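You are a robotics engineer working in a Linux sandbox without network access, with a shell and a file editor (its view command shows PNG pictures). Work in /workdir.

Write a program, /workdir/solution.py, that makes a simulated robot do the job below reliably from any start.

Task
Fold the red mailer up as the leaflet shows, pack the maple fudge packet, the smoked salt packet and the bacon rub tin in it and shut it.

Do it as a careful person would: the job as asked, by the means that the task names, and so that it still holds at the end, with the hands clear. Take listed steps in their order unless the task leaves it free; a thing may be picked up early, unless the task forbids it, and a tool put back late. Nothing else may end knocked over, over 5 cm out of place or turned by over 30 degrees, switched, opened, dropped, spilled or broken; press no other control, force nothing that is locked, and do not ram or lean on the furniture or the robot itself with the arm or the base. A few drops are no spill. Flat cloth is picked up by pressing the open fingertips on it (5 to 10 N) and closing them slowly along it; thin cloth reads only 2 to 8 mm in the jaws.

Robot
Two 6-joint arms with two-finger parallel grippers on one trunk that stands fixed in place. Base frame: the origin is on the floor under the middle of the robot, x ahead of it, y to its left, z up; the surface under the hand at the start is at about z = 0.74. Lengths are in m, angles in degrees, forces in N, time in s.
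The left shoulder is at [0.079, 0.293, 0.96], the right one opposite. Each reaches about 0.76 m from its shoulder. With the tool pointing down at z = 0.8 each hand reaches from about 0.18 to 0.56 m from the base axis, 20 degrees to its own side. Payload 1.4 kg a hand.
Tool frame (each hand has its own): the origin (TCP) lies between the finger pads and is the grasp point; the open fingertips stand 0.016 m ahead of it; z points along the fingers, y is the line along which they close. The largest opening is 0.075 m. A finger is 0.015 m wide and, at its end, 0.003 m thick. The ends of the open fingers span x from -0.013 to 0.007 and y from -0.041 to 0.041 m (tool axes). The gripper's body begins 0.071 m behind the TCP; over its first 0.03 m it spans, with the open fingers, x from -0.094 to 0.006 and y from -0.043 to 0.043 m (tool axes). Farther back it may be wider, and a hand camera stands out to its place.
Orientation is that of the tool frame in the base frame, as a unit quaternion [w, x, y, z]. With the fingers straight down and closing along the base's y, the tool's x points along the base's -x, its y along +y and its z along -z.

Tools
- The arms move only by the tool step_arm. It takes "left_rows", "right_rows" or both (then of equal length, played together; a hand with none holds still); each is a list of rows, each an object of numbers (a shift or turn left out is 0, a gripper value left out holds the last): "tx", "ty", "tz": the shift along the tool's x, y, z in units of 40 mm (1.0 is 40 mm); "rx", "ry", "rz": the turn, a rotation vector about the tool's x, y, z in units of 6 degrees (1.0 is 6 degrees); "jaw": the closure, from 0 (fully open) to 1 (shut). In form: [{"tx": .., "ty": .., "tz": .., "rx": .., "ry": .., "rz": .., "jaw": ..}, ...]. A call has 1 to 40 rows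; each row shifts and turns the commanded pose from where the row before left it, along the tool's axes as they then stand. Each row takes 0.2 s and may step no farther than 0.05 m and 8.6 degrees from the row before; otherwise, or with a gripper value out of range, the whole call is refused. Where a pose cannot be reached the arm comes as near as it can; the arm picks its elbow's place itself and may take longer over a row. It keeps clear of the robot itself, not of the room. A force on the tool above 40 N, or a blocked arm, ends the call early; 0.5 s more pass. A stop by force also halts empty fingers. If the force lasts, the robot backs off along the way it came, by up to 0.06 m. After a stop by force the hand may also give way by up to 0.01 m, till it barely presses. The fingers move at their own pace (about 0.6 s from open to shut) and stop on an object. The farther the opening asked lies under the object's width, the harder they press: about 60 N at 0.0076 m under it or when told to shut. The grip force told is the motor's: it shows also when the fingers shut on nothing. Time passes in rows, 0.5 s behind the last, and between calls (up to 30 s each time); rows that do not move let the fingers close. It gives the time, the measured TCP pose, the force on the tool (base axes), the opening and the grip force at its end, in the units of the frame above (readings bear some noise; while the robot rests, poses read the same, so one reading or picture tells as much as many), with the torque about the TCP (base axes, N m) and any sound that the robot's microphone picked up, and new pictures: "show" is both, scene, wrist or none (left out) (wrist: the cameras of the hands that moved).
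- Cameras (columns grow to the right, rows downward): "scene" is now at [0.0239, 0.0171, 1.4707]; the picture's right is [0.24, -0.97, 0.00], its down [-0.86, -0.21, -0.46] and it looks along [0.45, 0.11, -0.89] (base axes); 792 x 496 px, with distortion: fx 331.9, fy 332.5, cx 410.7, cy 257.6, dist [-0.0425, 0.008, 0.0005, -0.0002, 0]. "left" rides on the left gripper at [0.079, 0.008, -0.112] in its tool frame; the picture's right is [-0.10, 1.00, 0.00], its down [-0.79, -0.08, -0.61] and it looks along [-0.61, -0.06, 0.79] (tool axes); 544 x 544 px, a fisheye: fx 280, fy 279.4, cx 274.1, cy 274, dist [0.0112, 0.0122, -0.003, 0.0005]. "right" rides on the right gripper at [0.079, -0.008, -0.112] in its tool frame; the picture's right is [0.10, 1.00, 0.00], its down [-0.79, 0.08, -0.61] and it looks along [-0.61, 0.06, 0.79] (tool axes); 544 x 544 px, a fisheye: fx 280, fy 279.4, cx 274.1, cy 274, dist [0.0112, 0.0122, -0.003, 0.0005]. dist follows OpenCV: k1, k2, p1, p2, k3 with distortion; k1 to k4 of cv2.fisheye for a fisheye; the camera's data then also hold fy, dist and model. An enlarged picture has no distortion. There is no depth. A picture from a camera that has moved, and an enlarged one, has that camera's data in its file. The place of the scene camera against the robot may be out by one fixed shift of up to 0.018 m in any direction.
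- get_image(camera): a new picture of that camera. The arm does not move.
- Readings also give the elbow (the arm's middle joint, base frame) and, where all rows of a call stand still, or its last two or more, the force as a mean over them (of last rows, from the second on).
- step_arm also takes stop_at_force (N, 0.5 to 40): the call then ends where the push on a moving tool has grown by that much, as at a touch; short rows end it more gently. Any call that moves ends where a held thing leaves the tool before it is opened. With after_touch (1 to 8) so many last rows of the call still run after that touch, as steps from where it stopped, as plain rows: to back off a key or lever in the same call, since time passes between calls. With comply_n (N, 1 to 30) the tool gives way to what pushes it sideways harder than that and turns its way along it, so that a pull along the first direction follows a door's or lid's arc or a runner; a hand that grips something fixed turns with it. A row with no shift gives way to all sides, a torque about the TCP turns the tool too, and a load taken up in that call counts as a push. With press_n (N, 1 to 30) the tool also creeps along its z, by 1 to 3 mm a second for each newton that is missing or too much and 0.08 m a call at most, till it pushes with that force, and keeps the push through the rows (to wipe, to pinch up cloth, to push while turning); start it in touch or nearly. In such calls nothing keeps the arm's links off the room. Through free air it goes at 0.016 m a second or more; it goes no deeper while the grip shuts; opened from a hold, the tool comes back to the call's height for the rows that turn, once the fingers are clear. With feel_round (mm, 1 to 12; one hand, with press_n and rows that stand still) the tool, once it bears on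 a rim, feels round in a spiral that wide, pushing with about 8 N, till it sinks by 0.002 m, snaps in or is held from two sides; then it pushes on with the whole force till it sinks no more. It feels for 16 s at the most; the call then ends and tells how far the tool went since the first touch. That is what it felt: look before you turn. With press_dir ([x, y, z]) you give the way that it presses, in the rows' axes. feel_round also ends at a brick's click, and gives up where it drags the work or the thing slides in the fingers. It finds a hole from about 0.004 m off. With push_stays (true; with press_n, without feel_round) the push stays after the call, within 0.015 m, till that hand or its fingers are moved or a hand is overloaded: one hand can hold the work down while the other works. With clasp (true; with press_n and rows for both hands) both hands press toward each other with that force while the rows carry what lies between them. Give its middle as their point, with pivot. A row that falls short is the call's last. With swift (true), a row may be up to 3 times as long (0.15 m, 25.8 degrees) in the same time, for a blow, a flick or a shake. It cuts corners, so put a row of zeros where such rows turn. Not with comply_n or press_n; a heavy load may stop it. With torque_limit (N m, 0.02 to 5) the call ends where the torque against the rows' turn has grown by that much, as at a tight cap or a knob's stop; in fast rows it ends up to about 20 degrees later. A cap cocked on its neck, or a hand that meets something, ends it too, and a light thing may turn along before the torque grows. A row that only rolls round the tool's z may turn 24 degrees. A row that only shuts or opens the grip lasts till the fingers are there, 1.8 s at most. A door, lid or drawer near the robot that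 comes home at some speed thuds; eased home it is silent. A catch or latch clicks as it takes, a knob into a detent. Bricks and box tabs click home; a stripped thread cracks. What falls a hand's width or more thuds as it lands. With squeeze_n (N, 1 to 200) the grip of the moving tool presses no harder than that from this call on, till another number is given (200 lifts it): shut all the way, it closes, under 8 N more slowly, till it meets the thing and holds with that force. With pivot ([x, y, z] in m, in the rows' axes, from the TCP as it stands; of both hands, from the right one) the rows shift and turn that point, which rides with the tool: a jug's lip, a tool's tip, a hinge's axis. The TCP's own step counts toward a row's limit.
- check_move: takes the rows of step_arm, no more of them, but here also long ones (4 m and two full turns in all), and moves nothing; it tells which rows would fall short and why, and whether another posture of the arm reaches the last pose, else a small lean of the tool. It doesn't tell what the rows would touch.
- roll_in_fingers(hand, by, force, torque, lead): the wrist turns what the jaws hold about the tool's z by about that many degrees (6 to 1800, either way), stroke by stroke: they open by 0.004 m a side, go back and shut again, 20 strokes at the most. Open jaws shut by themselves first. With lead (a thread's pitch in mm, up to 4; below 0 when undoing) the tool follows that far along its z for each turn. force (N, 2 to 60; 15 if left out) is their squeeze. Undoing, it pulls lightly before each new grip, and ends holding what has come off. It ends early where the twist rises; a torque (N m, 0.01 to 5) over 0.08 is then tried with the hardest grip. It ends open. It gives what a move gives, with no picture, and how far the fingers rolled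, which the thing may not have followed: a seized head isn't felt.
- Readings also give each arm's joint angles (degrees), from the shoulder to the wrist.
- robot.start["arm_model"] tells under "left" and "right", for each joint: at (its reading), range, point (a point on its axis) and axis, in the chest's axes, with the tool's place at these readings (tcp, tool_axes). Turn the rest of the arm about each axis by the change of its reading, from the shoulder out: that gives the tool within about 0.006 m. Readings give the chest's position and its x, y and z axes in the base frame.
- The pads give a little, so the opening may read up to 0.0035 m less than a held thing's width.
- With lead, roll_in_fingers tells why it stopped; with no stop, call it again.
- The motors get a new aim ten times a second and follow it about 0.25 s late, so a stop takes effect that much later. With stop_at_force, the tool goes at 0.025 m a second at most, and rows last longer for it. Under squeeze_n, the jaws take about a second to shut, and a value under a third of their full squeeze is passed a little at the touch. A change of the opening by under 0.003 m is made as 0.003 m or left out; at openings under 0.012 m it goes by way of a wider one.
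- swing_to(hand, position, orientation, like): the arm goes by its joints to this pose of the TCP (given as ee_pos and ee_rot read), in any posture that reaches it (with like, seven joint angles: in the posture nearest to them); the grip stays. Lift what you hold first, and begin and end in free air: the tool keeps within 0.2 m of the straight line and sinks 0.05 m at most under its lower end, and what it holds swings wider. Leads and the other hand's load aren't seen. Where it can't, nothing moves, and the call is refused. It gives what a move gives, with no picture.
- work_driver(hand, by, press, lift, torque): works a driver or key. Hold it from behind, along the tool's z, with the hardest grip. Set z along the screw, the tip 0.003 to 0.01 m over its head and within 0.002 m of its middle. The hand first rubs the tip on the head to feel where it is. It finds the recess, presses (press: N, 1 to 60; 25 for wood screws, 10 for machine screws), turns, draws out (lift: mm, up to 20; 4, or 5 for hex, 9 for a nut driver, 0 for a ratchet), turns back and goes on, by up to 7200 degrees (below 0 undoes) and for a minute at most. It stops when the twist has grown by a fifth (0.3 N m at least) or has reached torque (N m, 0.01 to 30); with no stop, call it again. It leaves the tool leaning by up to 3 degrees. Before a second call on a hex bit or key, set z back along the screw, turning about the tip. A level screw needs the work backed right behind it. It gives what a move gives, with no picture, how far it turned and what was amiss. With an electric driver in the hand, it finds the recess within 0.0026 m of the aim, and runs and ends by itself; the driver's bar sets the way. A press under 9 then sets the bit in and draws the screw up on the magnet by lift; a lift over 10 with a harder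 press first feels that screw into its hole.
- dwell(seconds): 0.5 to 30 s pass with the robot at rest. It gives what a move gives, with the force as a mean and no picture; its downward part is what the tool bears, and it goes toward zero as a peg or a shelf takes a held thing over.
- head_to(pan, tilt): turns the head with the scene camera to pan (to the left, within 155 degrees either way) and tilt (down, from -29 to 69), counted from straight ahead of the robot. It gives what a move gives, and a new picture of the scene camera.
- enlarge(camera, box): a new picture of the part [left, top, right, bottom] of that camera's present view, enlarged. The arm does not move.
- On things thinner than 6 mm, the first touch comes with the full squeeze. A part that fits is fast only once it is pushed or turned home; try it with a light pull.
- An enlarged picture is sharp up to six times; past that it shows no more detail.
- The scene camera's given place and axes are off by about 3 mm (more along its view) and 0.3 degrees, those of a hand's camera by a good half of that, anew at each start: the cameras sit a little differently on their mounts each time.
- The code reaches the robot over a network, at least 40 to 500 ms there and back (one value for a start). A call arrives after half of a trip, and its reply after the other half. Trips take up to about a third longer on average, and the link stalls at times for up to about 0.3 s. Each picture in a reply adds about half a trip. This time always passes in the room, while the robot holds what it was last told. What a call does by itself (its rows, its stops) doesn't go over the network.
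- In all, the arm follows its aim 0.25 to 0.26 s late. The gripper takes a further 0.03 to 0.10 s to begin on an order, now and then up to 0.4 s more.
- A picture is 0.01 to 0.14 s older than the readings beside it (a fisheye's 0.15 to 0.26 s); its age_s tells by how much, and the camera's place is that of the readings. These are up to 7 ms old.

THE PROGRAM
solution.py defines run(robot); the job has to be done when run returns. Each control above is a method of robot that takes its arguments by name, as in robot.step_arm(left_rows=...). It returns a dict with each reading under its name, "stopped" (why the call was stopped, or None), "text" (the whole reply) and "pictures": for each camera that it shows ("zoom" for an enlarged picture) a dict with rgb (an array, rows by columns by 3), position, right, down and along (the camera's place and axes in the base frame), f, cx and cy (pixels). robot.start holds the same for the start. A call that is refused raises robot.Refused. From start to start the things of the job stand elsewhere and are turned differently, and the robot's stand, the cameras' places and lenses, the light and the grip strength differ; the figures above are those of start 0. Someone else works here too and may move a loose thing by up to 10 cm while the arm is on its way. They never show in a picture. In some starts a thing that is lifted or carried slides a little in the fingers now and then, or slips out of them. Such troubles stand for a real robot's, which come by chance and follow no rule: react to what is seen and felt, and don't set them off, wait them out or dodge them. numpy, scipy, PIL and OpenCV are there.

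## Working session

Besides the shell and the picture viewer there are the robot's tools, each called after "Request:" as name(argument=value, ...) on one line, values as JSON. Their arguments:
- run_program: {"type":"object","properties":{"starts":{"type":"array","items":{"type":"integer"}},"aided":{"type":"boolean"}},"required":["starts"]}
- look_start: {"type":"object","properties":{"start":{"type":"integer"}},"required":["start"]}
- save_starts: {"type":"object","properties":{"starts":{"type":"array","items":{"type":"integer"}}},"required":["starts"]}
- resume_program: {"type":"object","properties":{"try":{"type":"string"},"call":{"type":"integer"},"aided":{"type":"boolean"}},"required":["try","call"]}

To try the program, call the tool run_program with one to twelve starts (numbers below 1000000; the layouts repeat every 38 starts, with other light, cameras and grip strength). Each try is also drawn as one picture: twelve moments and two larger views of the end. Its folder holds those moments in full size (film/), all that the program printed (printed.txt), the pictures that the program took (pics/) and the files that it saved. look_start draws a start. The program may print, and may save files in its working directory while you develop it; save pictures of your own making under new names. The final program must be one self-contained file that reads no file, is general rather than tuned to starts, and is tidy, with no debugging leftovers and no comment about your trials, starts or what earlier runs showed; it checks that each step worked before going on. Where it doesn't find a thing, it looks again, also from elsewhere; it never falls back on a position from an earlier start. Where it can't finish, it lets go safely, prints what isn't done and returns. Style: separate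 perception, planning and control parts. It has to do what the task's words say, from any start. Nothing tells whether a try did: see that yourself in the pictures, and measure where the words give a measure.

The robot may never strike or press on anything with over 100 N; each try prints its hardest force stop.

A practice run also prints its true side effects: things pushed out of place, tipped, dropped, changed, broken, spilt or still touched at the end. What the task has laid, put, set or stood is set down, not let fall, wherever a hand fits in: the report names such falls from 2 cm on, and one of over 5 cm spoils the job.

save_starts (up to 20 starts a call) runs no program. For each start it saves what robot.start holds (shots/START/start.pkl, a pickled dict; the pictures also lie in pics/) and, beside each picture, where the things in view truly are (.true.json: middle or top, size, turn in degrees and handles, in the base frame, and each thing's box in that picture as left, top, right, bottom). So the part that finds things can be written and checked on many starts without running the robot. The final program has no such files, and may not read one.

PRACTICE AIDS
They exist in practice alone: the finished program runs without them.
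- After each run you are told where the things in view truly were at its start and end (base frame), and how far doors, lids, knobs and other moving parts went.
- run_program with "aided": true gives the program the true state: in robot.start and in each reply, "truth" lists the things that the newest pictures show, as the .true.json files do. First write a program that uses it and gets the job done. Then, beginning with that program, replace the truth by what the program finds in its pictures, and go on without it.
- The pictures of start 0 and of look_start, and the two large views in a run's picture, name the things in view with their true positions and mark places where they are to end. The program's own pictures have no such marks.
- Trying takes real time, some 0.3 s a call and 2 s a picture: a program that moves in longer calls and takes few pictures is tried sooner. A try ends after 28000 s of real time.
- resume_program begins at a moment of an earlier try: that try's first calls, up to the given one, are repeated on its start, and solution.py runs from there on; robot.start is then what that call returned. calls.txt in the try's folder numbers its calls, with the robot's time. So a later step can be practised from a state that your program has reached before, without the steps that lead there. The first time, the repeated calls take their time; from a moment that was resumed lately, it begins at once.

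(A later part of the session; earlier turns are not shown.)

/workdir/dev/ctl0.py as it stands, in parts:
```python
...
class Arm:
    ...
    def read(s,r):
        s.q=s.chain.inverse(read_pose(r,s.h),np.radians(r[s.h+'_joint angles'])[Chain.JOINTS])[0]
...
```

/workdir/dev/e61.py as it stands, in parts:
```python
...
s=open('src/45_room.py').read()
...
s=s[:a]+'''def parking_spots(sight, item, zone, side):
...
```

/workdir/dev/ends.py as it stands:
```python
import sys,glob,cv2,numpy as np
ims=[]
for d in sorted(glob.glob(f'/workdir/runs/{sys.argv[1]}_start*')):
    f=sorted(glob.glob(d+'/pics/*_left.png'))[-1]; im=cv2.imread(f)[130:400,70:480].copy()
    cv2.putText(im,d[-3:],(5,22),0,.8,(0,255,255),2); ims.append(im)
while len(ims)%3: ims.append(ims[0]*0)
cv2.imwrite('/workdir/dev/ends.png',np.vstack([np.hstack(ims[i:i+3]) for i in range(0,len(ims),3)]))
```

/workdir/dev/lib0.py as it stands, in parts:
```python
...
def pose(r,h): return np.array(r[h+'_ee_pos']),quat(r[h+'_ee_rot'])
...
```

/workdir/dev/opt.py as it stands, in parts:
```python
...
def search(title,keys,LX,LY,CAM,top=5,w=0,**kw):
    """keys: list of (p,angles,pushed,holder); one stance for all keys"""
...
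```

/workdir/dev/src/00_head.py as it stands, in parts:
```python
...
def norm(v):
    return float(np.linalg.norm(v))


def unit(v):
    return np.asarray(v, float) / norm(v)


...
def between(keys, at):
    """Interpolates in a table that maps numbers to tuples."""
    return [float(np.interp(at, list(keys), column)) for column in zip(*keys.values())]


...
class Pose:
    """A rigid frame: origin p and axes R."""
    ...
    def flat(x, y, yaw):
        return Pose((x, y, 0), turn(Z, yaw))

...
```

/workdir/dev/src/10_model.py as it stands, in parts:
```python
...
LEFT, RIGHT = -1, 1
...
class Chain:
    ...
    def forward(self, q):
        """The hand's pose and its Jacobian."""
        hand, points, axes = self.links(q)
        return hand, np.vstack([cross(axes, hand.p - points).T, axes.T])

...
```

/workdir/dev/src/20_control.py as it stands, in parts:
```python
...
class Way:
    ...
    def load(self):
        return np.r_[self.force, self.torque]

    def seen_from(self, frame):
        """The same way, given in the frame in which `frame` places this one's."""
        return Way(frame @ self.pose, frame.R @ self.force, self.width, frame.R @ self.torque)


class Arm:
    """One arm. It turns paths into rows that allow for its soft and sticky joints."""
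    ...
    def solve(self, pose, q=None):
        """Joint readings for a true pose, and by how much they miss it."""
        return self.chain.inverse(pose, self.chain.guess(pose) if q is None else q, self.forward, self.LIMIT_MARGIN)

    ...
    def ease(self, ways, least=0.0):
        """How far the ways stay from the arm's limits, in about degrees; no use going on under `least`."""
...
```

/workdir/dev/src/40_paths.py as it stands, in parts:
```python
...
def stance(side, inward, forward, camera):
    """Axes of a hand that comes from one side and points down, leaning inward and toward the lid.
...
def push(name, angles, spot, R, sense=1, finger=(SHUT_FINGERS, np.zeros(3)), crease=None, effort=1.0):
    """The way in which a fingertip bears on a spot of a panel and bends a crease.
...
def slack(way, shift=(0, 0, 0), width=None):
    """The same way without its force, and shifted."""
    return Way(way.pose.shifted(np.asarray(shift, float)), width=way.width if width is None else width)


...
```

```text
truly, parts that move: red mailer right front ear turns from 90 (shut) to 0 (open) degrees: -0 at the start, -13.4 to 162.6 on the way, 89.5 at the end; red mailer right outer wall turns from 90 (shut) to 0 (open) degrees: -0 at the start, -0 to 90.4 on the way, 89.6 at the end; red mailer right wall top turns from 90 (shut) to 0 (open) degrees: 0 at the start, -0.1 to 89.3 on the way, 85.8 at the end; red mailer right inner wall turns from 90 (shut) to 0 (open) degrees: 0 at the start, -0.1 to 109.7 on the way, 93.5 at the end; red mailer left front ear turns from 90 (shut) to 0 (open) degrees: -0 at the start, -13.4 to 161.2 on the way, 89.5 at the end; red mailer front wall turns from 90 (shut) to 0 (open) degrees: 0 at the start, 0 to 142.8 on the way, 89.4 at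 the end; red mailer right back ear turns from 90 (shut) to 0 (open) degrees: 0 at the start, -29.7 to 157.4 on the way, 89.5 at the end; red mailer back wall turns from 90 (shut) to 0 (open) degrees: -0 at the start, -1.2 to 148.7 on the way, 90.9 at the end
The mailer is folded, packed and shut.

start 826: the program ran to its end; ended at 1232 s after 464 calls; force stops 0; side effects: none; picture: runs/083_start826/film.png
truly, at the start (base frame, m): red mailer middle [0.381, 0.172, 0.741], turned -102.0 degrees; maple fudge packet middle [0.426, 0.437, 0.749], turned 9.0 degrees; red mailer inside top [0.385, 0.171, 0.743], turned -102.0 degrees; smoked salt packet middle [0.227, 0.345, 0.749], turned 52.0 degrees; bacon rub tin middle [0.32, -0.311, 0.749], turned 60.0 degrees; red mailer right front ear middle [0.271, 0.072, 0.741], turned to -0.0 degrees (shut 90.0, open 0.0); red mailer right inner wall middle [0.34, -0.023, 0.741], turned to 0.0 degrees (shut 90.0, open 0.0); red mailer right wall top middle [0.347, 0.01, 0.741], turned to 0.0 degrees (shut 90.0, open 0.0); red mailer right outer wall middle [0.354, 0.045, 0.741], turned to -0.0 degrees (shut 90.0, open 0.0); red mailer left front ear middle [0.321, 0.307, 0.741], turned to -0.0 degrees (shut 90.0, open 0.0); red mailer front wall middle [0.295, 0.19, 0.741], turned to 0.0 degrees (shut 90.0, open 0.0); red mailer right back ear middle [0.441, 0.037, 0.741], turned to 0.0 degrees (shut 90.0, open 0.0); red mailer left outer wall middle [0.408, 0.299, 0.741], turned to -0.0 degrees (shut 90.0, open 0.0); red mailer left wall top middle [0.415, 0.333, 0.741], turned to 0.0 degrees (shut 90.0, open 0.0); red mailer left inner wall middle [0.422, 0.367, 0.741], turned to 0.0 degrees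 (shut 90.0, open 0.0); red mailer back wall middle [0.467, 0.154, 0.741], turned to -0.0 degrees (shut 90.0, open 0.0)
truly, at the end (base frame, m): red mailer middle [0.417, -0.009, 0.741], turned -92.0 degrees; maple fudge packet middle [0.417, 0.046, 0.752], turned -3.0 degrees; red mailer inside top [0.421, -0.009, 0.743], turned -92.0 degrees; smoked salt packet middle [0.415, -0.006, 0.752], turned -2.0 degrees; bacon rub tin middle [0.408, -0.06, 0.752], turned 113.0 degrees; large drip ring middle [0.279, -0.524, 0.746], turned -90.0 degrees; pan support middle [0.459, -0.531, 0.767], turned -90.0 degrees; chrome bezel middle [0.319, -0.674, 0.744], turned -90.0 degrees; large flame cap middle [0.404, -0.671, 0.747], turned -90.0 degrees; red mailer right wall top middle [0.413, -0.104, 0.805], turned to 88.3 degrees (shut 90.0, open 0.0); red mailer left wall top middle [0.42, 0.086, 0.805], turned to 89.4 degrees (shut 90.0, open 0.0); red mailer right front ear middle [0.382, -0.103, 0.772], turned to 89.5 degrees (shut 90.0, open 0.0); red mailer right outer wall middle [0.413, -0.108, 0.773], turned to 89.6 degrees (shut 90.0, open 0.0); red mailer left outer wall middle [0.42, 0.089, 0.773], turned to 89.6 degrees (shut 90.0, open 0.0); copper coil middle [0.279, 0.719, 0.757], turned -90.0 degrees; red mailer right inner wall middle [0.413, -0.1, 0.774], turned to 91.1 degrees (shut 90.0, open 0.0)
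truly, parts that move: red mailer right front ear turns from 90 (shut) to 0 (open) degrees: -0 at the start, -13.7 to 162.3 on the way, 89.5 at the end; red mailer right inner wall turns from 90 (shut) to 0 (open) degrees: 0 at the start, -0.1 to 109.4 on the way, 91.1 at the end; red mailer right wall top turns from 90 (shut) to 0 (open) degrees: 0 at the start, -0.1 to 98 on the way, 88.3 at the end; red mailer right outer wall turns from 90 (shut) to 0 (open) degrees: -0 at the start, -0 to 89.9 on the way, 89.6 at the end; red mailer left front ear turns from 90 (shut) to 0 (open) degrees: -0 at the start, -13.7 to 164.7 on the way, 89.5 at the end; red mailer front wall turns from 90 (shut) to 0 (open) degrees: 0 at the start, 0 to 142.9 on the way, 89.5 at the end; red mailer right back ear turns from 90 (shut) to 0 (open) degrees: 0 at the start, -34.6 to 161.5 on the way, 89.5 at the end; red mailer left outer wall turns from 90 (shut) to 0 (open) degrees: -0 at the start, -0.2 to 90.5 on the way, 89.6 at the end
While trying to fold the left side: the wall is not rolled round the ears
The mailer is folded, packed and shut.
```

```bash
cd /workdir; cat runs/083_start817/printed.txt | cut -c1-120; cat runs/083_start817/calls.txt | cut -c1-150 | sed -n 1,140p | awk '{printf "%s | ", $0} END {print ""}'; ls runs/083_start817/pics | head -150 | tr '\n' ' '; for n in 819 823 824 825; do grep -i "stop" runs/083_start$n/calls.txt | cut -c1-200; done; python dev/ends.py 083
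```

```text
While trying to raise the back wall: stopped in row 6 (right hand): the force on the tool passed its limit at 40 N (the 
While trying to raise the back wall: stopped in row 4 (right hand): the force on the tool passed its limit at 40 N (the 
While trying to raise the back wall: stopped in row 4 (right hand): the force on the tool passed its limit at 40 N (the 
While trying to raise the back wall: stopped in row 5 (right hand): the force on the tool passed its limit at 40 N (the 
While trying to raise the back wall: stopped in row 4 (right hand): the force on the tool passed its limit at 40 N (the 
While trying to raise the back wall: stopped in row 4 (right hand): the force on the tool passed its limit at 40 N (the 
Beginning a step again: could not raise the back wall
While trying to raise the back wall: stopped in row 6 (right hand): the force on the tool passed its limit at 40 N (the 
While trying to raise the back wall: stopped in row 4 (right hand): the force on the tool passed its limit at 40 N (the 
While trying to raise the back wall: stopped in row 4 (right hand): the force on the tool passed its limit at 40 N (the 
While trying to raise the back wall: stopped in row 5 (right hand): the force on the tool passed its limit at 40 N (the 
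While trying to raise the back wall: stopped in row 4 (right hand): the force on the tool passed its limit at 40 N (the 
While trying to raise the back wall: stopped in row 6 (right hand): the force on the tool passed its limit at 40 N (the 
While trying to raise the back wall: stopped in row 4 (right hand): the force on the tool passed its limit at 40 N (the 
While trying to raise the back wall: stopped in row 6 (right hand): the force on the tool passed its limit at 40 N (the 
Stopped: could not raise the back wall. Not done: raise the back wall; turn the left ears in; turn the right ears in; ro
1 3.2 s step_arm | 2 7.1 s step_arm | 3 8.3 s head_to | 4 8.7 s get_image | 5 9.6 s enlarge | 6 10.2 s enlarge | 7 11.0 s get_image | 8 11.4 s enlarge | 9 12.0 s enlarge | 10 12.6 s enlarge | 11 15.8 s step_arm | 12 16.0 s get_image | 13 18.8 s step_arm | 14 22.9 s step_arm | 15 24.6 s step_arm | 16 27.4 s step_arm | 17 29.5 s step_arm | 18 31.2 s step_arm | 19 32.7 s step_arm | 20 35.7 s step_arm | 21 35.9 s get_image | 22 36.3 s enlarge | 23 36.9 s enlarge | 24 37.5 s enlarge | 25 41.7 s step_arm | 26 41.9 s get_image | 27 44.5 s step_arm | 28 44.7 s get_image | 29 49.9 s step_arm | 30 51.6 s step_arm | 31 56.2 s step_arm | 32 59.9 s dwell | 33 62.8 s step_arm | 34 64.5 s step_arm | 35 64.7 s get_image | 36 69.6 s step_arm | 37 71.3 s step_arm | 38 75.5 s step_arm | 39 79.1 s step_arm | 40 82.8 s dwell | 41 86.6 s step_arm | 42 88.5 s step_arm | 43 88.7 s get_image | 44 94.1 s step_arm | 45 96.0 s step_arm | 46 100.2 s step_arm | 47 103.9 s step_arm | 48 107.6 s dwell | 49 111.8 s step_arm | 50 113.9 s step_arm | 51 114.1 s get_image | 52 116.5 s step_arm | 53 120.2 s step_arm | 54 120.5 s enlarge | 55 121.6 s enlarge | 56 123.0 s get_image | 57 123.4 s enlarge | 58 124.0 s enlarge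 | 59 124.6 s enlarge | 60 128.3 s step_arm | 61 128.7 s get_image | 62 131.3 s step_arm | 63 133.2 s step_arm | 64 136.8 s step_arm | 65 137.0 s enlarge | 66 141.6 s step_arm | 67 150.3 s dwell | 68 153.6 s step_arm | 69 153.8 s enlarge | 70 157.9 s step_arm | 71 158.1 s get_image | 72 162.8 s step_arm | 73 165.5 s step_arm | 74 172.2 s dwell | 75 173.9 s step_arm | 76 177.5 s step_arm | 77 179.6 s step_arm | 78 181.5 s step_arm | 79 185.1 s step_arm | 80 188.9 s step_arm | 81 189.8 s swing_to | 82 191.1 s step_arm | 83 191.3 s enlarge | 84 195.7 s step_arm | 85 195.9 s get_image | 86 200.4 s step_arm | 87 200.6 s enlarge | 88 204.4 s step_arm | 89 204.6 s get_image | 90 205.0 s get_image | 91 206.0 s enlarge | 92 214.4 s step_arm | 93 221.1 s dwell | 94 223.5 s step_arm | 95 226.1 s step_arm | 96 229.6 s step_arm | 97 232.8 s step_arm | 98 236.2 s step_arm | 99 236.4 s enlarge | 100 240.5 s step_arm | 101 240.7 s get_image | 102 245.6 s step_arm | 103 249.7 s step_arm | 104 251.6 s step_arm | 105 254.8 s step_arm | 106 255.7 s swing_to | 107 258.4 s step_arm | 108 261.4 s step_arm | 109 263.6 s step_arm | 110 264.6 s swing_to | 111 264.8 s enlarge | 112 268.9 s step_arm | 113 269.1 s get_image | 114 273.9 s step_arm | 115 275.5 s step_arm | 116 278.7 s step_arm | 117 279.6 s swing_to | 118 282.4 s step_arm | 119 285.3 s step_arm | 120 287.2 s step_arm | 121 288.1 s swing_to | 122 288.3 s enlarge | 123 292.3 s step_arm | 124 292.5 s get_image | 125 297.4 s step_arm | 126 299.1 s step_arm | 127 302.2 s step_arm | 128 303.1 s swing_to | 129 305.9 s step_arm | 130 308.8 s step_arm | 131 310.5 s step_arm | 132 311.4 s swing_to | 133 311.6 s enlarge | 134 315.7 s step_arm | 135 315.9 s get_image | 136 320.9 s step_arm | 137 322.6 s step_arm | 138 325.8 s step_arm | 139 326.7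 s swing_to | 140 329.4 s step_arm | 
000_left.json 000_left.png 000_right.json 000_right.png 000_scene.json 000_scene.png 004_scene.json 004_scene.png 005_scene.json 005_scene.png 006_zoom.json 006_zoom.png 007_zoom.json 007_zoom.png 008_scene.json 008_scene.png 009_zoom.json 009_zoom.png 010_zoom.json 010_zoom.png 011_zoom.json 011_zoom.png 013_left.json 013_left.png 026_scene.json 026_scene.png 027_zoom.json 027_zoom.png 028_zoom.json 028_zoom.png 029_zoom.json 029_zoom.png 032_left.json 032_left.png 034_left.json 034_left.png 044_left.json 044_left.png 056_left.json 056_left.png 068_left.json 068_left.png 072_zoom.json 072_zoom.png 073_zoom.json 073_zoom.png 074_scene.json 074_scene.png 075_zoom.json 075_zoom.png 076_zoom.json 076_zoom.png 077_zoom.json 077_zoom.png 079_right.json 079_right.png 084_zoom.json 084_zoom.png 090_zoom.json 090_zoom.png 092_left.json 092_left.png 108_zoom.json 108_zoom.png 110_left.json 110_left.png 112_zoom.json 112_zoom.png 115_right.json 115_right.png 116_scene.json 116_scene.png 117_zoom.json 117_zoom.png 127_zoom.json 127_zoom.png 129_left.json 129_left.png 141_zoom.json 141_zoom.png 143_left.json 143_left.png 153_zoom.json 153_zoom.png 156_left.json 156_left.png 166_zoom.json 166_zoom.png 168_left.json 168_left.png 178_zoom.json 178_zoom.png 180_left.json 180_left.png 190_zoom.json 190_zoom.png 193_left.json 193_left.png 202_zoom.json 202_zoom.png 206_zoom.json 206_zoom.png 208_left.json 208_left.png 218_zoom.json 218_zoom.png 220_left.json 220_left.png 230_zoom.json 230_zoom.png 232_left.json 232_left.png 242_zoom.json 242_zoom.png 244_left.json 244_left.png 254_zoom.json 254_zoom.png 256_left.json 256_left.png 266_zoom.json 266_zoom.png 268_left.json 268_left.png 277_zoom.json 277_zoom.png 280_left.json 280_left.png 289_zoom.json 289_zoom.png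 291_left.json 291_left.png 301_zoom.json 301_zoom.png 
```

View /workdir/runs/083_start817/film.png

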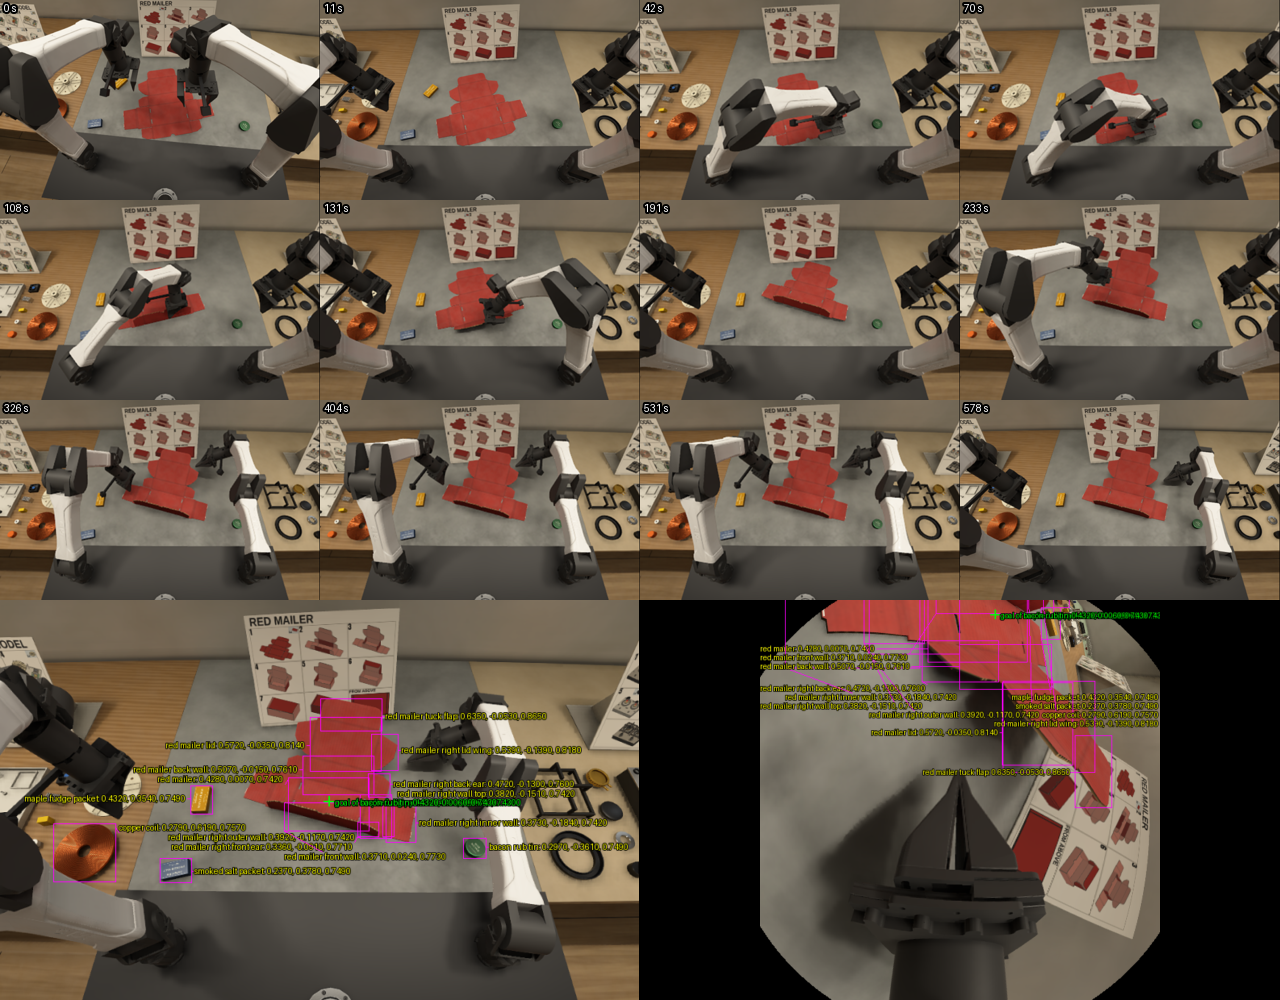

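View /workdir/dev/ends.png

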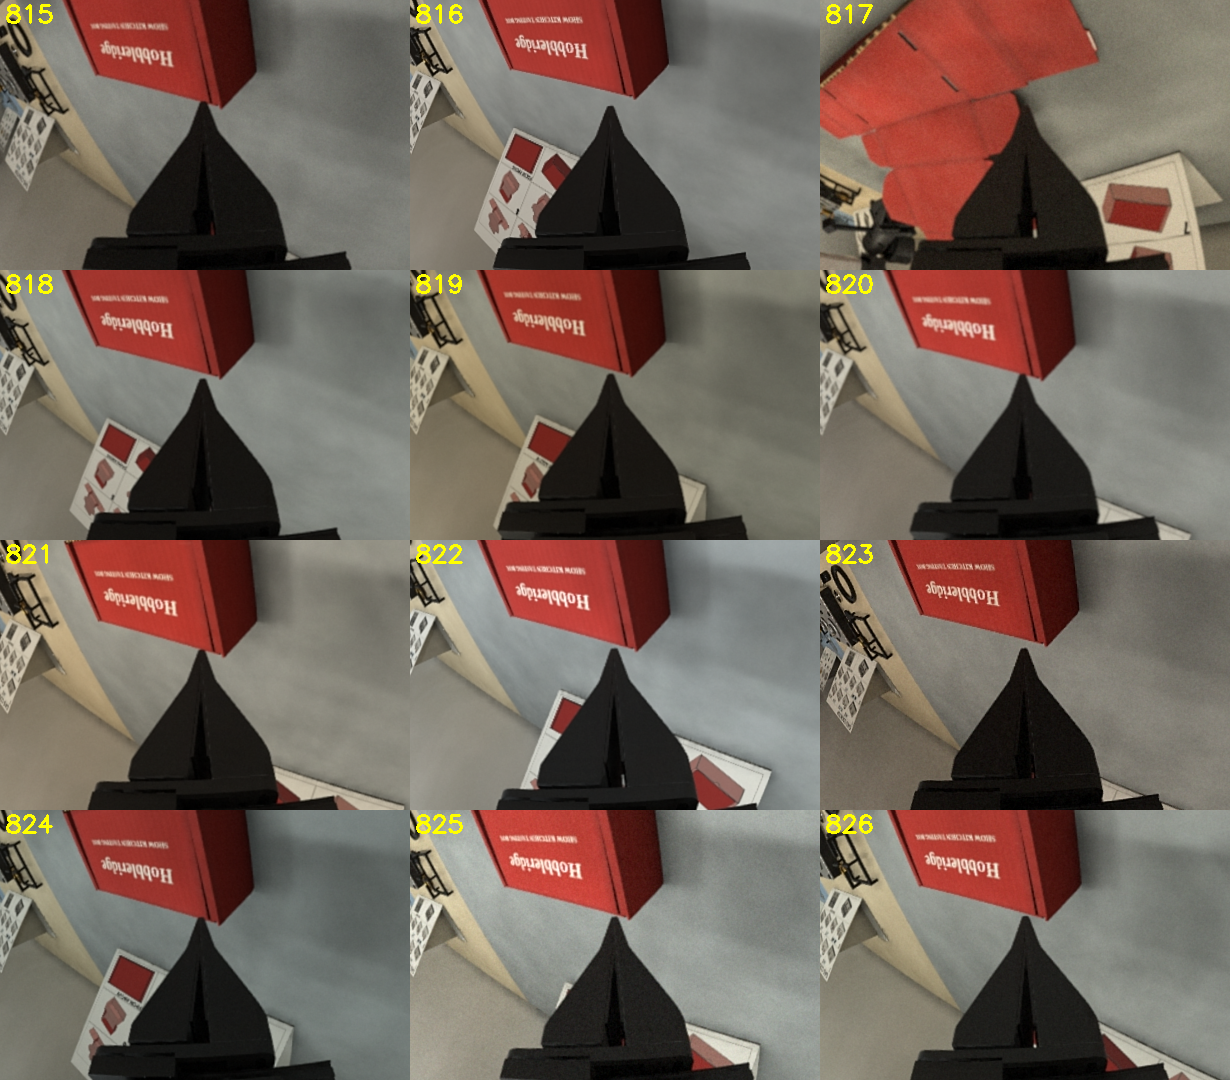

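```bash
cd /workdir/dev; cat > t817.py <<'EOF'
import sys,glob,pickle
for _f in sorted(glob.glob('/workdir/dev/src/*.py')): exec(compile(open(_f).read(),_f,'exec'))
np.set_printoptions(precision=1,suppress=True,linewidth=200)
start=pickle.load(open('/workdir/shots/19/start.pkl','rb'))
arm=Arm('right',start)
print(np.degrees(arm.chain.limits))
def way(angle):
    x, y, *lean = between({70: (64, 250, 55, 0), 86: (45, 245, 45, -10), 100: (25, 206, 35, -15),
                           118: (25, 172, 25, -15), 130: (25, 135, 20, -12), 140: (25, 108, 20, -10)}, angle)
    name = "tuck flap" if y > 229 else "lid" if y > 119 else "back wall"
    return push(name, {"back wall": angle}, (x, y), stance(RIGHT, *lean, -90), crease="back wall")
def info(w,place):
    w=w.seen_from(place);q,m=arm.solve(w.pose)
    J=arm.chain.forward(q)[1].copy();J[:3]/=1000
    A=np.linalg.inv(J.T)[:3]
    tau=np.array([80,80,80,10,10,10])*Arm.DEAD_BAND
    worst=max(norm(A@(tau*np.array(s))) for s in itertools.product((-1,1),repeat=6))
    return f'p {w.pose.p} q {np.degrees(q)} miss {m:.1f} ease {arm.ease([w]):.0f} worstF {worst:.0f}'
for place,first in ((Pose.flat(428,7,-106),37.5),(Pose.flat(428,7,-106),43),(Pose.flat(400,0,-112),42)):
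    print(place.p,place.yaw,first)
    begin = slack(way(first), -14 * unit(way(first).force), 0)
    print(' pre  ',info(slack(begin,50*X+10*Z),place))
    print(' begin',info(begin,place))
    for a in (first,50,60,70,90,120,156): print('  ',a,info(way(a),place))
EOF
python t817.py; grep -n "def working_place" -A28 src/45_room.py; grep -n "class Chain" -A75 src/10_model.py; grep -n "def push" -A22 src/40_paths.py; grep -n "def stance" -A10 src/40_paths.py;  grep -n "def journey" -A40 src/45_room.py
```

```text
[[-148.  173.]
 [ -88.  118.]
 [   2.  175.]
 [ -88.   88.]
 [   2.  178.]
 [-118.  118.]]
[428.   7.   0.] -106.0 37.5
 pre   p [ 619.8 -166.6  100.2] q [-2.3 81.8 18.1 60.4 37.4 23.8] miss 2.0 ease -31 worstF 249
 begin p [ 633.6 -118.5   90.2] q [ 2.5 89.5  5.6 59.1 39.3 31.5] miss 7.2 ease -186 worstF 133
   37.5 p [ 625.4 -116.2  101.3] q [ 2.8 83.4 15.4 55.8 39.3 31.3] miss 0.9 ease -3 worstF 682
   50 p [ 599.1 -108.6  136.5] q [ 3.8 64.6 45.  44.6 39.6 32.1] miss 0.0 ease 12 worstF 36
   60 p [ 572.3 -100.9  160.1] q [ 4.8 54.  59.9 39.2 40.  33.6] miss 0.0 ease 19 worstF 25
   70 p [541.4 -92.1 178.2] q [ 6.2 44.6 72.9 34.1 40.7 35.4] miss 0.0 ease 25 worstF 20
   90 p [479.2 -48.6 178.7] q [14.3 42.6 70.2 51.5 49.6 40.5] miss 0.0 ease 24 worstF 21
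   120 p [428.5 -19.2  99.4] q [23.6 49.2 70.3 55.5 63.  43.8] miss 0.0 ease 24 worstF 20
   156 p [431.7 -20.1  25.8] q [25.2 54.8 75.1 43.9 68.8 44.2] miss 0.0 ease 27 worstF 19
[428.   7.   0.] -106.0 43
 pre   p [ 610.2 -163.9  117.3] q [-2.1 75.5 27.1 58.5 37.4 23.4] miss 0.0 ease 3 worstF 82
 begin p [ 624.  -115.8  107.3] q [ 2.9 83.5 13.8 57.4 39.3 31.3] miss 0.7 ease -4 worstF 1566612
   43 p [ 614.8 -113.2  117.5] q [ 3.2 73.6 31.3 49.9 39.3 31.3] miss 0.0 ease 5 worstF 62
   50 p [ 599.1 -108.6  136.5] q [ 3.8 64.6 45.  44.6 39.6 32.1] miss 0.0 ease 12 worstF 36
   60 p [ 572.3 -100.9  160.1] q [ 4.8 54.  59.9 39.2 40.  33.6] miss 0.0 ease 19 worstF 25
   70 p [541.4 -92.1 178.2] q [ 6.2 44.6 72.9 34.1 40.7 35.4] miss 0.0 ease 25 worstF 20
   90 p [479.2 -48.6 178.7] q [14.3 42.6 70.2 51.5 49.6 40.5] miss 0.0 ease 24 worstF 21
   120 p [428.5 -19.2  99.4] q [23.6 49.2 70.3 55.5 63.  43.8] miss 0.0 ease 24 worstF 20
   156 p [431.7 -20.1  25.8] q [25.2 54.8 75.1 43.9 68.8 44.2] miss 0.0 ease 27 worstF 19
[400.   0.   0.] -112.0 42
 pre   p [ 565.2 -189.7  114.2] q [-5.2 52.6 72.9 32.1 38.4 27.8] miss 0.0 ease 25 worstF 20
 begin p [ 583.9 -143.3  104.2] q [ 0.2 56.2 69.2 26.3 40.7 35.4] miss 0.0 ease 24 worstF 21
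   42 p [ 575.2 -139.8  114.6] q [ 0.6 53.  72.8 25.4 40.9 36. ] miss 0.0 ease 25 worstF 20
   50 p [ 558.1 -132.9  136.5] q [ 1.4 46.9 78.9 24.6 41.3 37.1] miss 0.0 ease 28 worstF 18
   60 p [ 532.2 -122.4  160.1] q [ 2.8 39.1 87.1 22.8 42.  38.9] miss 0.0 ease 30 worstF 17
   70 p [ 502.4 -110.4  178.2] q [ 4.6 31.4 95.8 20.2 42.9 41.2] miss 0.0 ease 30 worstF 16
   90 p [445.1 -60.6 178.7] q [14.  29.8 91.5 38.5 51.4 47.5] miss 0.0 ease 30 worstF 16
   120 p [397.8 -26.1  99.4] q [24.2 38.8 88.9 44.1 63.8 51.2] miss 0.0 ease 30 worstF 16
   156 p [400.9 -27.3  25.8] q [26.  46.1 92.2 33.1 69.7 51.3] miss 0.0 ease 30 worstF 16
50:def working_place(table, yaw, zone):
51-    """The place in front of the robot where the table bears the mailer and leaves the zone free."""
52-    borne = np.vstack([rectangle(-80, 80, -40, 40), rectangle(-215, 215, -8, 10)])
53-    rim = np.vstack([np.linspace(polygon, np.roll(polygon, 1, 0), 12).reshape(-1, 3) for polygon in zone])
54-
55-    def cost(place):
56-        lack = max(20 - table.room(place(rim)).min(), 0) + np.maximum(12 - table.support(place(borne)), 0).mean()
57-        return 10 * lack + abs(place.p[0] - 400) + 2 * abs(place.p[1])
58-
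59-    return min((Pose.flat(x, y, yaw) for x in range(310, 431, 5) for y in range(-60, 61, 20)), key=cost)
60-
61-
62-def route(table, first, last):
63-    """Places of the mailer from one to another, on a way that gives room to what stands on the table."""
64-    twist = (first @ BLANK_MIDDLE).twist_to(last @ BLANK_MIDDLE)
65-    shares = np.linspace(0, 1, int(max(norm(twist[:3]) / 30, np.degrees(norm(twist[3:])) / 9)) + 2)
66-
67-    def room(place):
68-        return min(table.room(place(BLANK)).min(), place(FRONT_CORNERS)[:, 0].min() - Arm.STAND_CORNER[0])
69-
70-    def places(bow):
71-        return [(first @ BLANK_MIDDLE).nudged(twist * share).shifted(bow * min(1, 4 * share, 4 - 4 * share))
72-                @ BLANK_MIDDLE.inverse() for share in shares]
73-
74-    def cost(bow):
75-        lack = max(max(wanted - room(place), 50 - table.support(place(BLANK_MIDDLE.p)), 0) for place in places(bow))
76-        return 20 * lack + norm(bow)
77-
78-    wanted = min(20, room(first) + 8, room(last) + 8)
112:class Chain:
113-    """Kinematics of one arm as its motors read it. Joint angles are in radians."""
114-
115-    JOINTS = [0, 1, 3, 4, 5, 6]
116-    FINGER_END = 16.0
117-
118-    def __init__(self, model, chest):
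119-        self.q0 = np.radians(model["at"])[self.JOINTS]
120-        self.limits = np.radians(model["range"])[self.JOINTS]
121-        self.points = chest(np.array(model["point"])[self.JOINTS] * 1000)
122-        self.axes = np.array([chest.R @ unit(model["axis"][i]) for i in self.JOINTS])
123-        axes = Rotation.from_matrix(np.array(model["tool_axes"]).T).as_matrix()
124-        self.hand = chest @ Pose(np.array(model["tcp"]) * 1000, axes) @ Pose(self.FINGER_END * Z)
125-        self._k = np.array([skew(axis) for axis in self.axes])
126-        self._kk = self._k @ self._k
127-
128-    def links(self, q):
129-        """The hand's pose, and a point on each joint's axis with the axis itself."""
130-        d = (q - self.q0)[:, None, None]
131-        turns = np.eye(3) + np.sin(d) * self._k + (1 - np.cos(d)) * self._kk
132-        R, t = np.eye(3), np.zeros(3)
133-        axes, points = np.empty((6, 3)), np.empty((6, 3))
134-        for i in range(6):
135-            axes[i], points[i] = R @ self.axes[i], R @ self.points[i] + t
136-            R = R @ turns[i]
137-            t = points[i] - R @ self.points[i]
138-        return Pose(t, R) @ self.hand, points, axes
139-
140-    def forward(self, q):
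141-        """The hand's pose and its Jacobian."""
142-        hand, points, axes = self.links(q)
143-        return hand, np.vstack([cross(axes, hand.p - points).T, axes.T])
144-
145-    def inverse(self, goal, q, forward=None, margin=0.0):
146-        """The joint angles that come nearest to the goal from the guess q, and the miss."""
147-        forward = forward or self.forward
148-        weight = vec(1, 1, 1, 100, 100, 100)
149-        low, high = self.limits[:, 0] + margin, self.limits[:, 1] - margin
150-        q = np.clip(q, low, high)
151-        for _ in range(40):
152-            hand, J = forward(q)
153-            error, J = hand.twist_to(goal) * weight, J * weight[:, None]
154-            slope = J.T @ error
155-            J = J * ~((q <= low) & (slope < 0) | (q >= high) & (slope > 0))
156-            step = np.linalg.solve(J.T @ J + (10 + 2 * norm(error)) * np.eye(6), J.T @ error)
157-            size = np.abs(step).max()
158-            if size < 2e-5:
159-                break
160-            q = np.clip(q + step * min(1.0, 0.4 / size), low, high)
161-        return q, norm(error)
162-
163-    def guess(self, goal):
164-        """An elbow-up posture from which the inverse kinematics find the goal."""
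165-        azimuth = np.radians(bearing(goal.p - self.points[0]))
166-        if self.axes[0][2] < 0:
167-            azimuth = -azimuth
168-        return np.r_[azimuth, np.radians([40, 85, 55, 90, 0])]
169-
170-
38:def push(name, angles, spot, R, sense=1, finger=(SHUT_FINGERS, np.zeros(3)), crease=None, effort=1.0):
39-    """The way in which a fingertip bears on a spot of a panel and bends a crease.
40-
41-    With sense 1 the finger is on the panel's outer face and folds it up, with -1 on its inner face.
42-    """
43-    motions, (edges, end) = fold(angles), finger
44-    motion, crease = motions[name], crease or name
45-    spot = vec(*spot, CARD / 2)
46-    local = (edges - end) @ R.T @ motion.R + spot
47-    depth = (sense * (local[inside_outline(local, PANELS[name].outline), 2] - CARD / 2)).max() + CARD / 2
48-    normal = sense * motion.R[:, 2]
49-    lever = (spot - PANELS[crease].hinge) @ PANELS[crease].outward
50-    return Way(Pose(motion(spot) - depth * normal - R @ end, R), normal * effort * PANELS[crease].torque / lever)
51-
52-
53-def slack(way, shift=(0, 0, 0), width=None):
54-    """The same way without its force, and shifted."""
55-    return Way(way.pose.shifted(np.asarray(shift, float)), width=way.width if width is None else width)
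56-
57-
58-class FrontGrip:
59-    """Ways of a hand that closes across the front wall, at some x and with some lean along it.
60-
5:def stance(side, inward, forward, camera):
6-    """Axes of a hand that comes from one side and points down, leaning inward and toward the lid.
7-
8-    The bearing of its camera is counted from straight outward toward the lid.
9-    """
10-    z = unit(vec(-side * tan(inward), tan(forward), -1))
11-    x = vec(side * cos(camera), sin(camera), 0)
12-    x = unit(x - Z * (x @ z) / z[2])
13-    return np.stack([x, cross(z, x), z], 1)
14-
15-
125:    def journey(self, arm, way):
126-        """Ways through free air that end in this one: straight there if that is clear, else around."""
127-        width = max(arm.width, way.width or 0)
128-        first, last = arm.goal_q, arm.solve(way.pose)[0]
129-        ends = [self.clearance(arm, q, width) for q in (first, last)]
130-
131-        def lack(stops):
132-            legs = list(zip([first] + stops, stops + [last]))
133-            path = np.vstack([np.linspace(a, b, int(np.degrees(np.abs(b - a).max()) / 3) + 2) for a, b in legs])
134-            gone = np.degrees([np.abs(path - q).max(1) for q in (first, last)])
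135-            wanted = np.minimum(self.MARGIN, (np.array(ends)[:, None] - 2 + 0.5 * gone).min(0))
136-            return max(needed - self.clearance(arm, q, width) for q, needed in zip(path, wanted))
137-
138-        def aside(pose, shift):
139-            return arm.solve(pose.shifted(shift))[0]
140-
141-        outward, best = np.sign(arm.chain.points[0][1]) * Y, (lack([]), [])
142-        for size, direction in itertools.product((50, 100, 160), (Z, unit(Z - X), unit(Z + outward), outward, -X)):
143-            if best[0] <= 0:
144-                break
145-            leave, arrive = aside(arm.goal, size * direction), aside(way.pose, size * direction)
146-            for stops in ([arrive], [leave], [leave, arrive]):
147-                best = min(best, (lack(stops), stops), key=lambda option: max(option[0], 0))
148-        if best[1] or best[0] > 0: print('   journey', arm.name, len(best[1]), round(best[0]), np.round(ends))  #dev
149-        return [Way(arm.forward(q)[0]) for q in best[1]] + [way]
150-
151-    def grasp_ease(self, grasp, place, least=0.0):
152-        """How easily a hand takes an item at a place in this grasp, or sets it down there."""
153-        arm, ways = self.arms[SIDE_NAME[grasp.side]], [grasp.way(height, 66).seen_from(place) for height in (0, 55)]
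154-        ease = arm.ease(ways, least)
155-        if ease < least:
156-            return ease
157-        for way in ways:
158-            centres, radii = arm.spheres(arm.solve(way.pose)[0], way.width)
159-            ease = min(ease, 2 * (self.points.query(centres)[0] - radii).min() + 16)
160-        return ease
161-
162-
163-def parking_spots(sight, item, zone, side):
164-    """Points of the table outside the zone where an item may be left, the best ones for a hand first."""
165-    spots = BENCH.points[::3, ::3].reshape(-1, 3)
```

```bash
cd /workdir/dev; cat build.sh; cat stages.py; cat devtail.py | head -150; ls ../runs/083_start817/film
```

```text
#!/bin/bash
# build.sh [RUN STAGE|- ] [STOP] : development build
cd /workdir/dev
{ cat src/*.py; cat devtail.py ${STAGEFILE:-stages.py}
if [ -n "$1" ] && [ "$1" != - ]; then if [ ${#1} = 3 ]; then echo "RESUME=('$1_start%d'%startno(),'$2')"; else echo "RESUME=('$1','$2')"; fi; grep "=== $2 " ../runs/$1*/log.txt | cut -c9- | tr '\n' ' ' >&2; else echo RESUME=None; fi; echo "STOP='$3'"; } > ../solution.py
python -m py_compile ../solution.py
NOTES=True
STAGES=[('survey',Job.survey),('front',Job.fold_front_wall),('back',Job.fold_back_wall),('ears_l',lambda J:J.fold_ears(LEFT)),('ears_r',lambda J:J.fold_ears(RIGHT)),
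 ('side_r',lambda J:J.fold_side(RIGHT)),('side_l',lambda J:J.fold_side(LEFT)),('pack',Job.pack),('wings',Job.fold_wings),('flaps',Job.fold_tuck),('shut',Job.shut)]
# ---------------------------------------------------------------- development harness
import os, sys, pickle, time, re, traceback, io
np.set_printoptions(precision=0, suppress=True, linewidth=200)
def variant(): return int(re.search(r'start(\d+)', os.path.basename(os.getcwd())).group(1)) // 38
def abbr(n): return ''.join(w[0] for w in n.split())
class Proxy:
    def __init__(s, robot):
        s._r, s.start, s.Refused, s.calls, s.truth, s.clock = robot, robot.start, robot.Refused, 0, {}, 0
        s._see(robot.start)
    def _see(s, r):
        s.clock = r.get('clock', s.clock)
        if 'left_width' in r: s.last = r
        if r.get('pictures'): s.fresh = set()
        for t in r.get('truth', []): s.truth[t['name'].replace('red mailer ', '')] = t; s.fresh.add(t['name'].replace('red mailer ', ''))
    fresh = set()
    def __getattr__(s, n):
        f = getattr(s._r, n)
        def g(**kw):
            s.calls += 1; r = f(**kw); s._see(r)
            for l in r['text'].split('\n'):
                if re.search('sound|heard|leant|click|thud|out of reach', l): print('   TEXT', s.calls, l[:220])
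            if r.get('stopped'): print('   STOPPED', s.calls, where(), r['stopped'][:70], r['left_contact_force'], r['right_contact_force'])
            if n in ('get_image', 'enlarge') and JOB:
                J = JOB[0]; d = dict(list(r['pictures'].values())[0]); d['rgb'] = cv2.imencode('.jpg', d['rgb'], [1, 97, cv2.IMWRITE_JPEG_SAMPLING_FACTOR, 0x111111])[1]
                pickle.dump(dict(camera=kw['camera'], data=d, state=state_of(J), truth=dict(s.truth), fresh=s.fresh, where=where()), open(f'p{s.calls:03d}.pkl', 'wb'))
            return r
        return g
def where():
    return '>'.join(f'{f.name}' for f in traceback.extract_stack() if hasattr(Job, f.name) and f.name not in ('achieve', '__init__') or hasattr(Hands, f.name) and f.name != '__init__')[-60:]
JOB = []; MISSED = {}; AT = None
def state_of(J):
    o = dict(tipped=J.tracker.tipped, state=J.tracker.state.copy(), cover=J.tracker.cover.copy(), arms={}, calls=J.robot.calls)
    for h, a in J.body.arms.items():
        o['arms'][h] = {k: ((v.p, v.R) if isinstance(v, Pose) else v) for k, v in vars(a).items() if k != 'chain'}
    o['items'] = {i.name: (p.p, p.R) for i, p in J.sight.items.items()}
    return o
def set_state(J, o):
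    J.tracker.state, J.tracker.cover, J.robot.calls, J.tracker.tipped = o['state'], o['cover'], o['calls'], o.get('tipped', False)
    for h, a in J.body.arms.items():
        for k, v in o['arms'][h].items(): setattr(a, k, Pose(*v) if isinstance(v, tuple) else v)
    J.sight.items = {i: Pose(*o['items'][i.name]) for i in ITEMS if i.name in o['items']}
    J.sight.table = Table.__new__(Table); vars(J.sight.table).update(o['table'])
    J.packed = set(ITEMS) if RESUME[1] in ('pack', 'wings', 'flaps') else set()
    J.hands.holder = o['holder']; J.hands.grip = J.HOLDING_GRIPS[o['holder']] if o['grip'] else None
def true_angles(J): return {n: t['now'] for n, t in J.robot.truth.items() if n in PANELS and 'now' in t}
SHOWN = {}
def say(J, tag): print(f'[{J.robot.calls} {J.robot.clock:.0f}s] {tag}')
def changes(J):
    o = []
    for n, v in sorted(true_angles(J).items(), key=lambda t: CREASES.index(t[0])):
        if abs(v - SHOWN.get(n, 0)) > 2.5: SHOWN[n] = v; o.append(f'{abbr(n)}={v:.0f}')
    m = J.robot.truth.get('red mailer')
    if m:
        now = vec(m['centre'][0] * 1000, m['centre'][1] * 1000, m['yaw'], m['tilt'])
        if np.abs(now - SHOWN.get('place', 0)).max() > 3.5: SHOWN['place'] = now; o.append(f'at{now}')
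    return ' '.join(o)
def note(J, tag):
    if J.robot.truth and J.sight.overview and NOTES:
        J.sight.mailer_picture()
        if J.tracker.angles['right inner wall'] > 50 and J.tracker.angles['left inner wall'] > 50:
            J.sight.close_up(J.tracker.place(np.array([[-70, -40, 90], [70, 30, 150.]])))
    P = J.tracker.place; s = ''
    for h, a in J.body.arms.items():
        e = P.R.T @ (a.pose.p - a.goal.p)
        if norm(e) > (13 if a.load[2] < -9 else 6): s += f' {h[0]}err{e}'
    say(J, f'  {tag}: {changes(J)}{s}')
def item_note(J, item):
    P = J.tracker.place.inverse() @ J.sight.items[item]; s = f'  {item.name} at {P.p[:2]} {P.yaw:.0f}'
    t, m = J.robot.truth.get(item.name), J.robot.truth.get('red mailer')
    if t and m and norm(P.p) < 120:
        T = Pose.flat(m['centre'][0] * 1000, m['centre'][1] * 1000, m['yaw']).inverse() @ Pose.flat(t['centre'][0] * 1000, t['centre'][1] * 1000, t['yaw'])
        s += f' TRUE {T.p[:2]} {T.yaw:.0f} z{t["centre"][2] * 1000 - 740:.0f} tilt {t.get("tilt", 0):.0f}'
    say(J, s)
Job.note, Job.say, Job.item_note = note, say, item_note
_measure = Sight.measure
def measure(s, *creases):
    _measure(s, *creases); J = JOB[0]; T = true_angles(J)
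    bad = [f'{abbr(n)}~{J.angle(n):.0f}' + (f'(TRUE {T[n]:.0f})' if n in J.robot.fresh and abs(J.angle(n) - T[n]) > 6 else '') for n in CREASES
           if n in creases or n in T and n in J.robot.fresh and abs(J.angle(n) - T[n]) > 9]
    c = changes(J)
    if bad or c: say(J, f'  measured {" ".join(bad)}{" tipped" * J.tracker.tipped} | {c}')
Sight.measure = measure
_check = Sight.check_item
def check_item(s, item, picture, *a):
    r = _check(s, item, picture, *a); J = JOB[0]
    if not r:
        print('   check_item failed', J.robot.calls, item.name, picture.camera, round(fit_item(picture, s.tracker.spheres(), item, s.items[item].p)[1], 2))
        t, m = J.robot.truth.get(item.name), J.robot.truth.get('red mailer')
        if t and m and picture.camera == 'scene' and norm(vec(*t['centre']) - m['centre']) < .085: print('   CHEAT'); return True
    return r
Sight.check_item = check_item
_fit = Tracker.fit
def fit(s, p, *a):
    r = _fit(s, p, *a)
    if s.share < .6: print('   fit', JOB[0].robot.calls, p.camera, round(s.share, 2), where()[-30:])
    return r
Tracker.fit = fit
_solve = Arm.solve
def solve(s, pose, q=None):
    q, m = _solve(s, pose, q)
    if m > 3 and sys._getframe(1).f_code.co_name.startswith('rows') and MISSED.get(JOB[0].robot.calls, 0) + 10 < m + 9:
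        MISSED[JOB[0].robot.calls] = m + 30; print('   MISS', s.name, round(m), pose.p.round(), np.degrees(q).round(), where()[-40:])
    return q, m
Arm.solve = solve
def checkpoint(J, name):
    pickle.dump(dict(state_of(J), start={k: v for k, v in J.first.items() if k != 'pictures'}, overview=J.sight.overview.data, truth=J.robot.truth, table=vars(J.sight.table),
                     holder=J.hands.holder, grip=J.hands.grip is not None), open(f'c_{name}.pkl', 'wb'))
    print('===', name, 'call', J.robot.calls)
def run(robot):
    sys.stdout = open('log.txt', 'w', buffering=1); t0 = time.time()
    robot = Proxy(robot); stages = list(STAGES)
    if RESUME:
        o = pickle.load(open(f'/workdir/runs/{RESUME[0]}/c_{RESUME[1]}.pkl', 'rb')); robot.start = o['start']; robot.truth = o['truth']
    J = Job(robot); J.first = robot.start; JOB.append(J)
    if RESUME:
        set_state(J, o); J.sight.overview = Picture('scene', o['overview'])
        stages = stages[[n for n, f in stages].index(RESUME[1]) + 1:]
        if AT:
            p = pickle.load(open(f'/workdir/runs/{RESUME[0]}/p{AT:03d}.pkl', 'rb')); set_state(J, {**o, **p['state']}); robot.truth = p['truth']
    try:
        for n, f in stages:
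            f(J); checkpoint(J, n)
            if n == STOP: break
    except Failure as e: print('FAILURE', e)
    except Exception: traceback.print_exc(file=sys.stdout)
    note(J, f'end real {time.time() - t0:.0f} cpu {time.process_time():.0f}')

def startno(): return int(re.search(r'start(\d+)', os.path.basename(os.getcwd())).group(1))
00_0s.png
01_11s.png
02_42s.png
03_70s.png
04_108s.png
05_131s.png
06_191s.png
07_233s.png
08_326s.png
09_404s.png
10_531s.png
11_578s.png
```

```bash
cd /workdir/dev; cat > t817b.py <<'EOF'
import sys,glob,pickle,re
exec(open('t817.py').read().split('for place,first')[0])
rows=[]
fs=sorted(glob.glob('/workdir/runs/0[6-8]*/p*.pkl'));print(len(fs))
import time;t=time.time()
for f in fs[::-1]:
    if time.time()-t>25: break
    try: s=pickle.load(open(f,'rb'))['state']
    except Exception: continue
    for h,a in s['arms'].items():
        if not np.any(a['load']): rows.append((np.degrees(a['q'][2]),norm(a['sensed_force'])))
r=np.array(rows)
if len(r):
    for lo,hi in ((0,12),(12,18),(18,24),(24,30),(30,40),(40,55),(55,80),(80,180)):
        m=r[(r[:,0]>=lo)&(r[:,0]<hi),1]
        if len(m): print(lo,hi,len(m),np.median(m).round(1),m.max().round(1))
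out=[]
for f in sorted(glob.glob('/workdir/runs/0[6-8]*/log.txt')):
    at=None;bw=None
    for l in open(f):
        m=re.search(r'at\[\s*(\S+)\s+(\S+)\s+(\S+)',l)
        if m: at=[float(x) for x in m.groups()]
        m=re.search(r'bw~(\d+)',l)
        if m: bw=float(m[1])
        if 'raise the back wall' in l and 'While' not in l and at and bw and 5<=bw<74:
            out.append((round(arm.ease([way(max(bw,38)).seen_from(Pose.flat(*at))])),bw,at,f[14:26]))
print(len(out));print([o[0] for o in sorted(out)]);print(sorted(out)[:8])
EOF
python t817b.py
```

```text
[[-148.  173.]
 [ -88.  118.]
 [   2.  175.]
 [ -88.   88.]
 [   2.  178.]
 [-118.  118.]]
6819
18 24 5 6.5 9.5
24 30 4 11.1 11.1
30 40 5 15.2 15.2
40 55 50 13.1 15.2
55 80 371 8.2 14.3
80 180 8886 4.1 14.9
66
[5, 8, 13, 20, 20, 20, 20, 21, 21, 21, 22, 22, 22, 23, 23, 23, 23, 23, 24, 24, 24, 24, 24, 24, 24, 24, 25, 25, 25, 25, 25, 26, 27, 27, 27, 27, 27, 27, 28, 28, 28, 28, 28, 29, 29, 29, 29, 29, 30, 30, 30, 30, 30, 30, 30, 30, 30, 30, 30, 30, 30, 30, 30, 30, 30, 30]
[(5, 16.0, [413.0, 6.0, -105.0], '064_start475'), (8, 39.0, [410.0, 7.0, -105.0], '064_start475'), (13, 8.0, [409.0, 6.0, -107.0], '064_start475'), (20, 8.0, [410.0, 8.0, -111.0], '064_start478'), (20, 10.0, [408.0, -8.0, -111.0], '068_start507'), (20, 11.0, [374.0, 4.0, -105.0], '068_start531'), (20, 38.0, [407.0, -8.0, -111.0], '068_start507'), (21, 5.0, [401.0, 8.0, -110.0], '068_start512')]
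```

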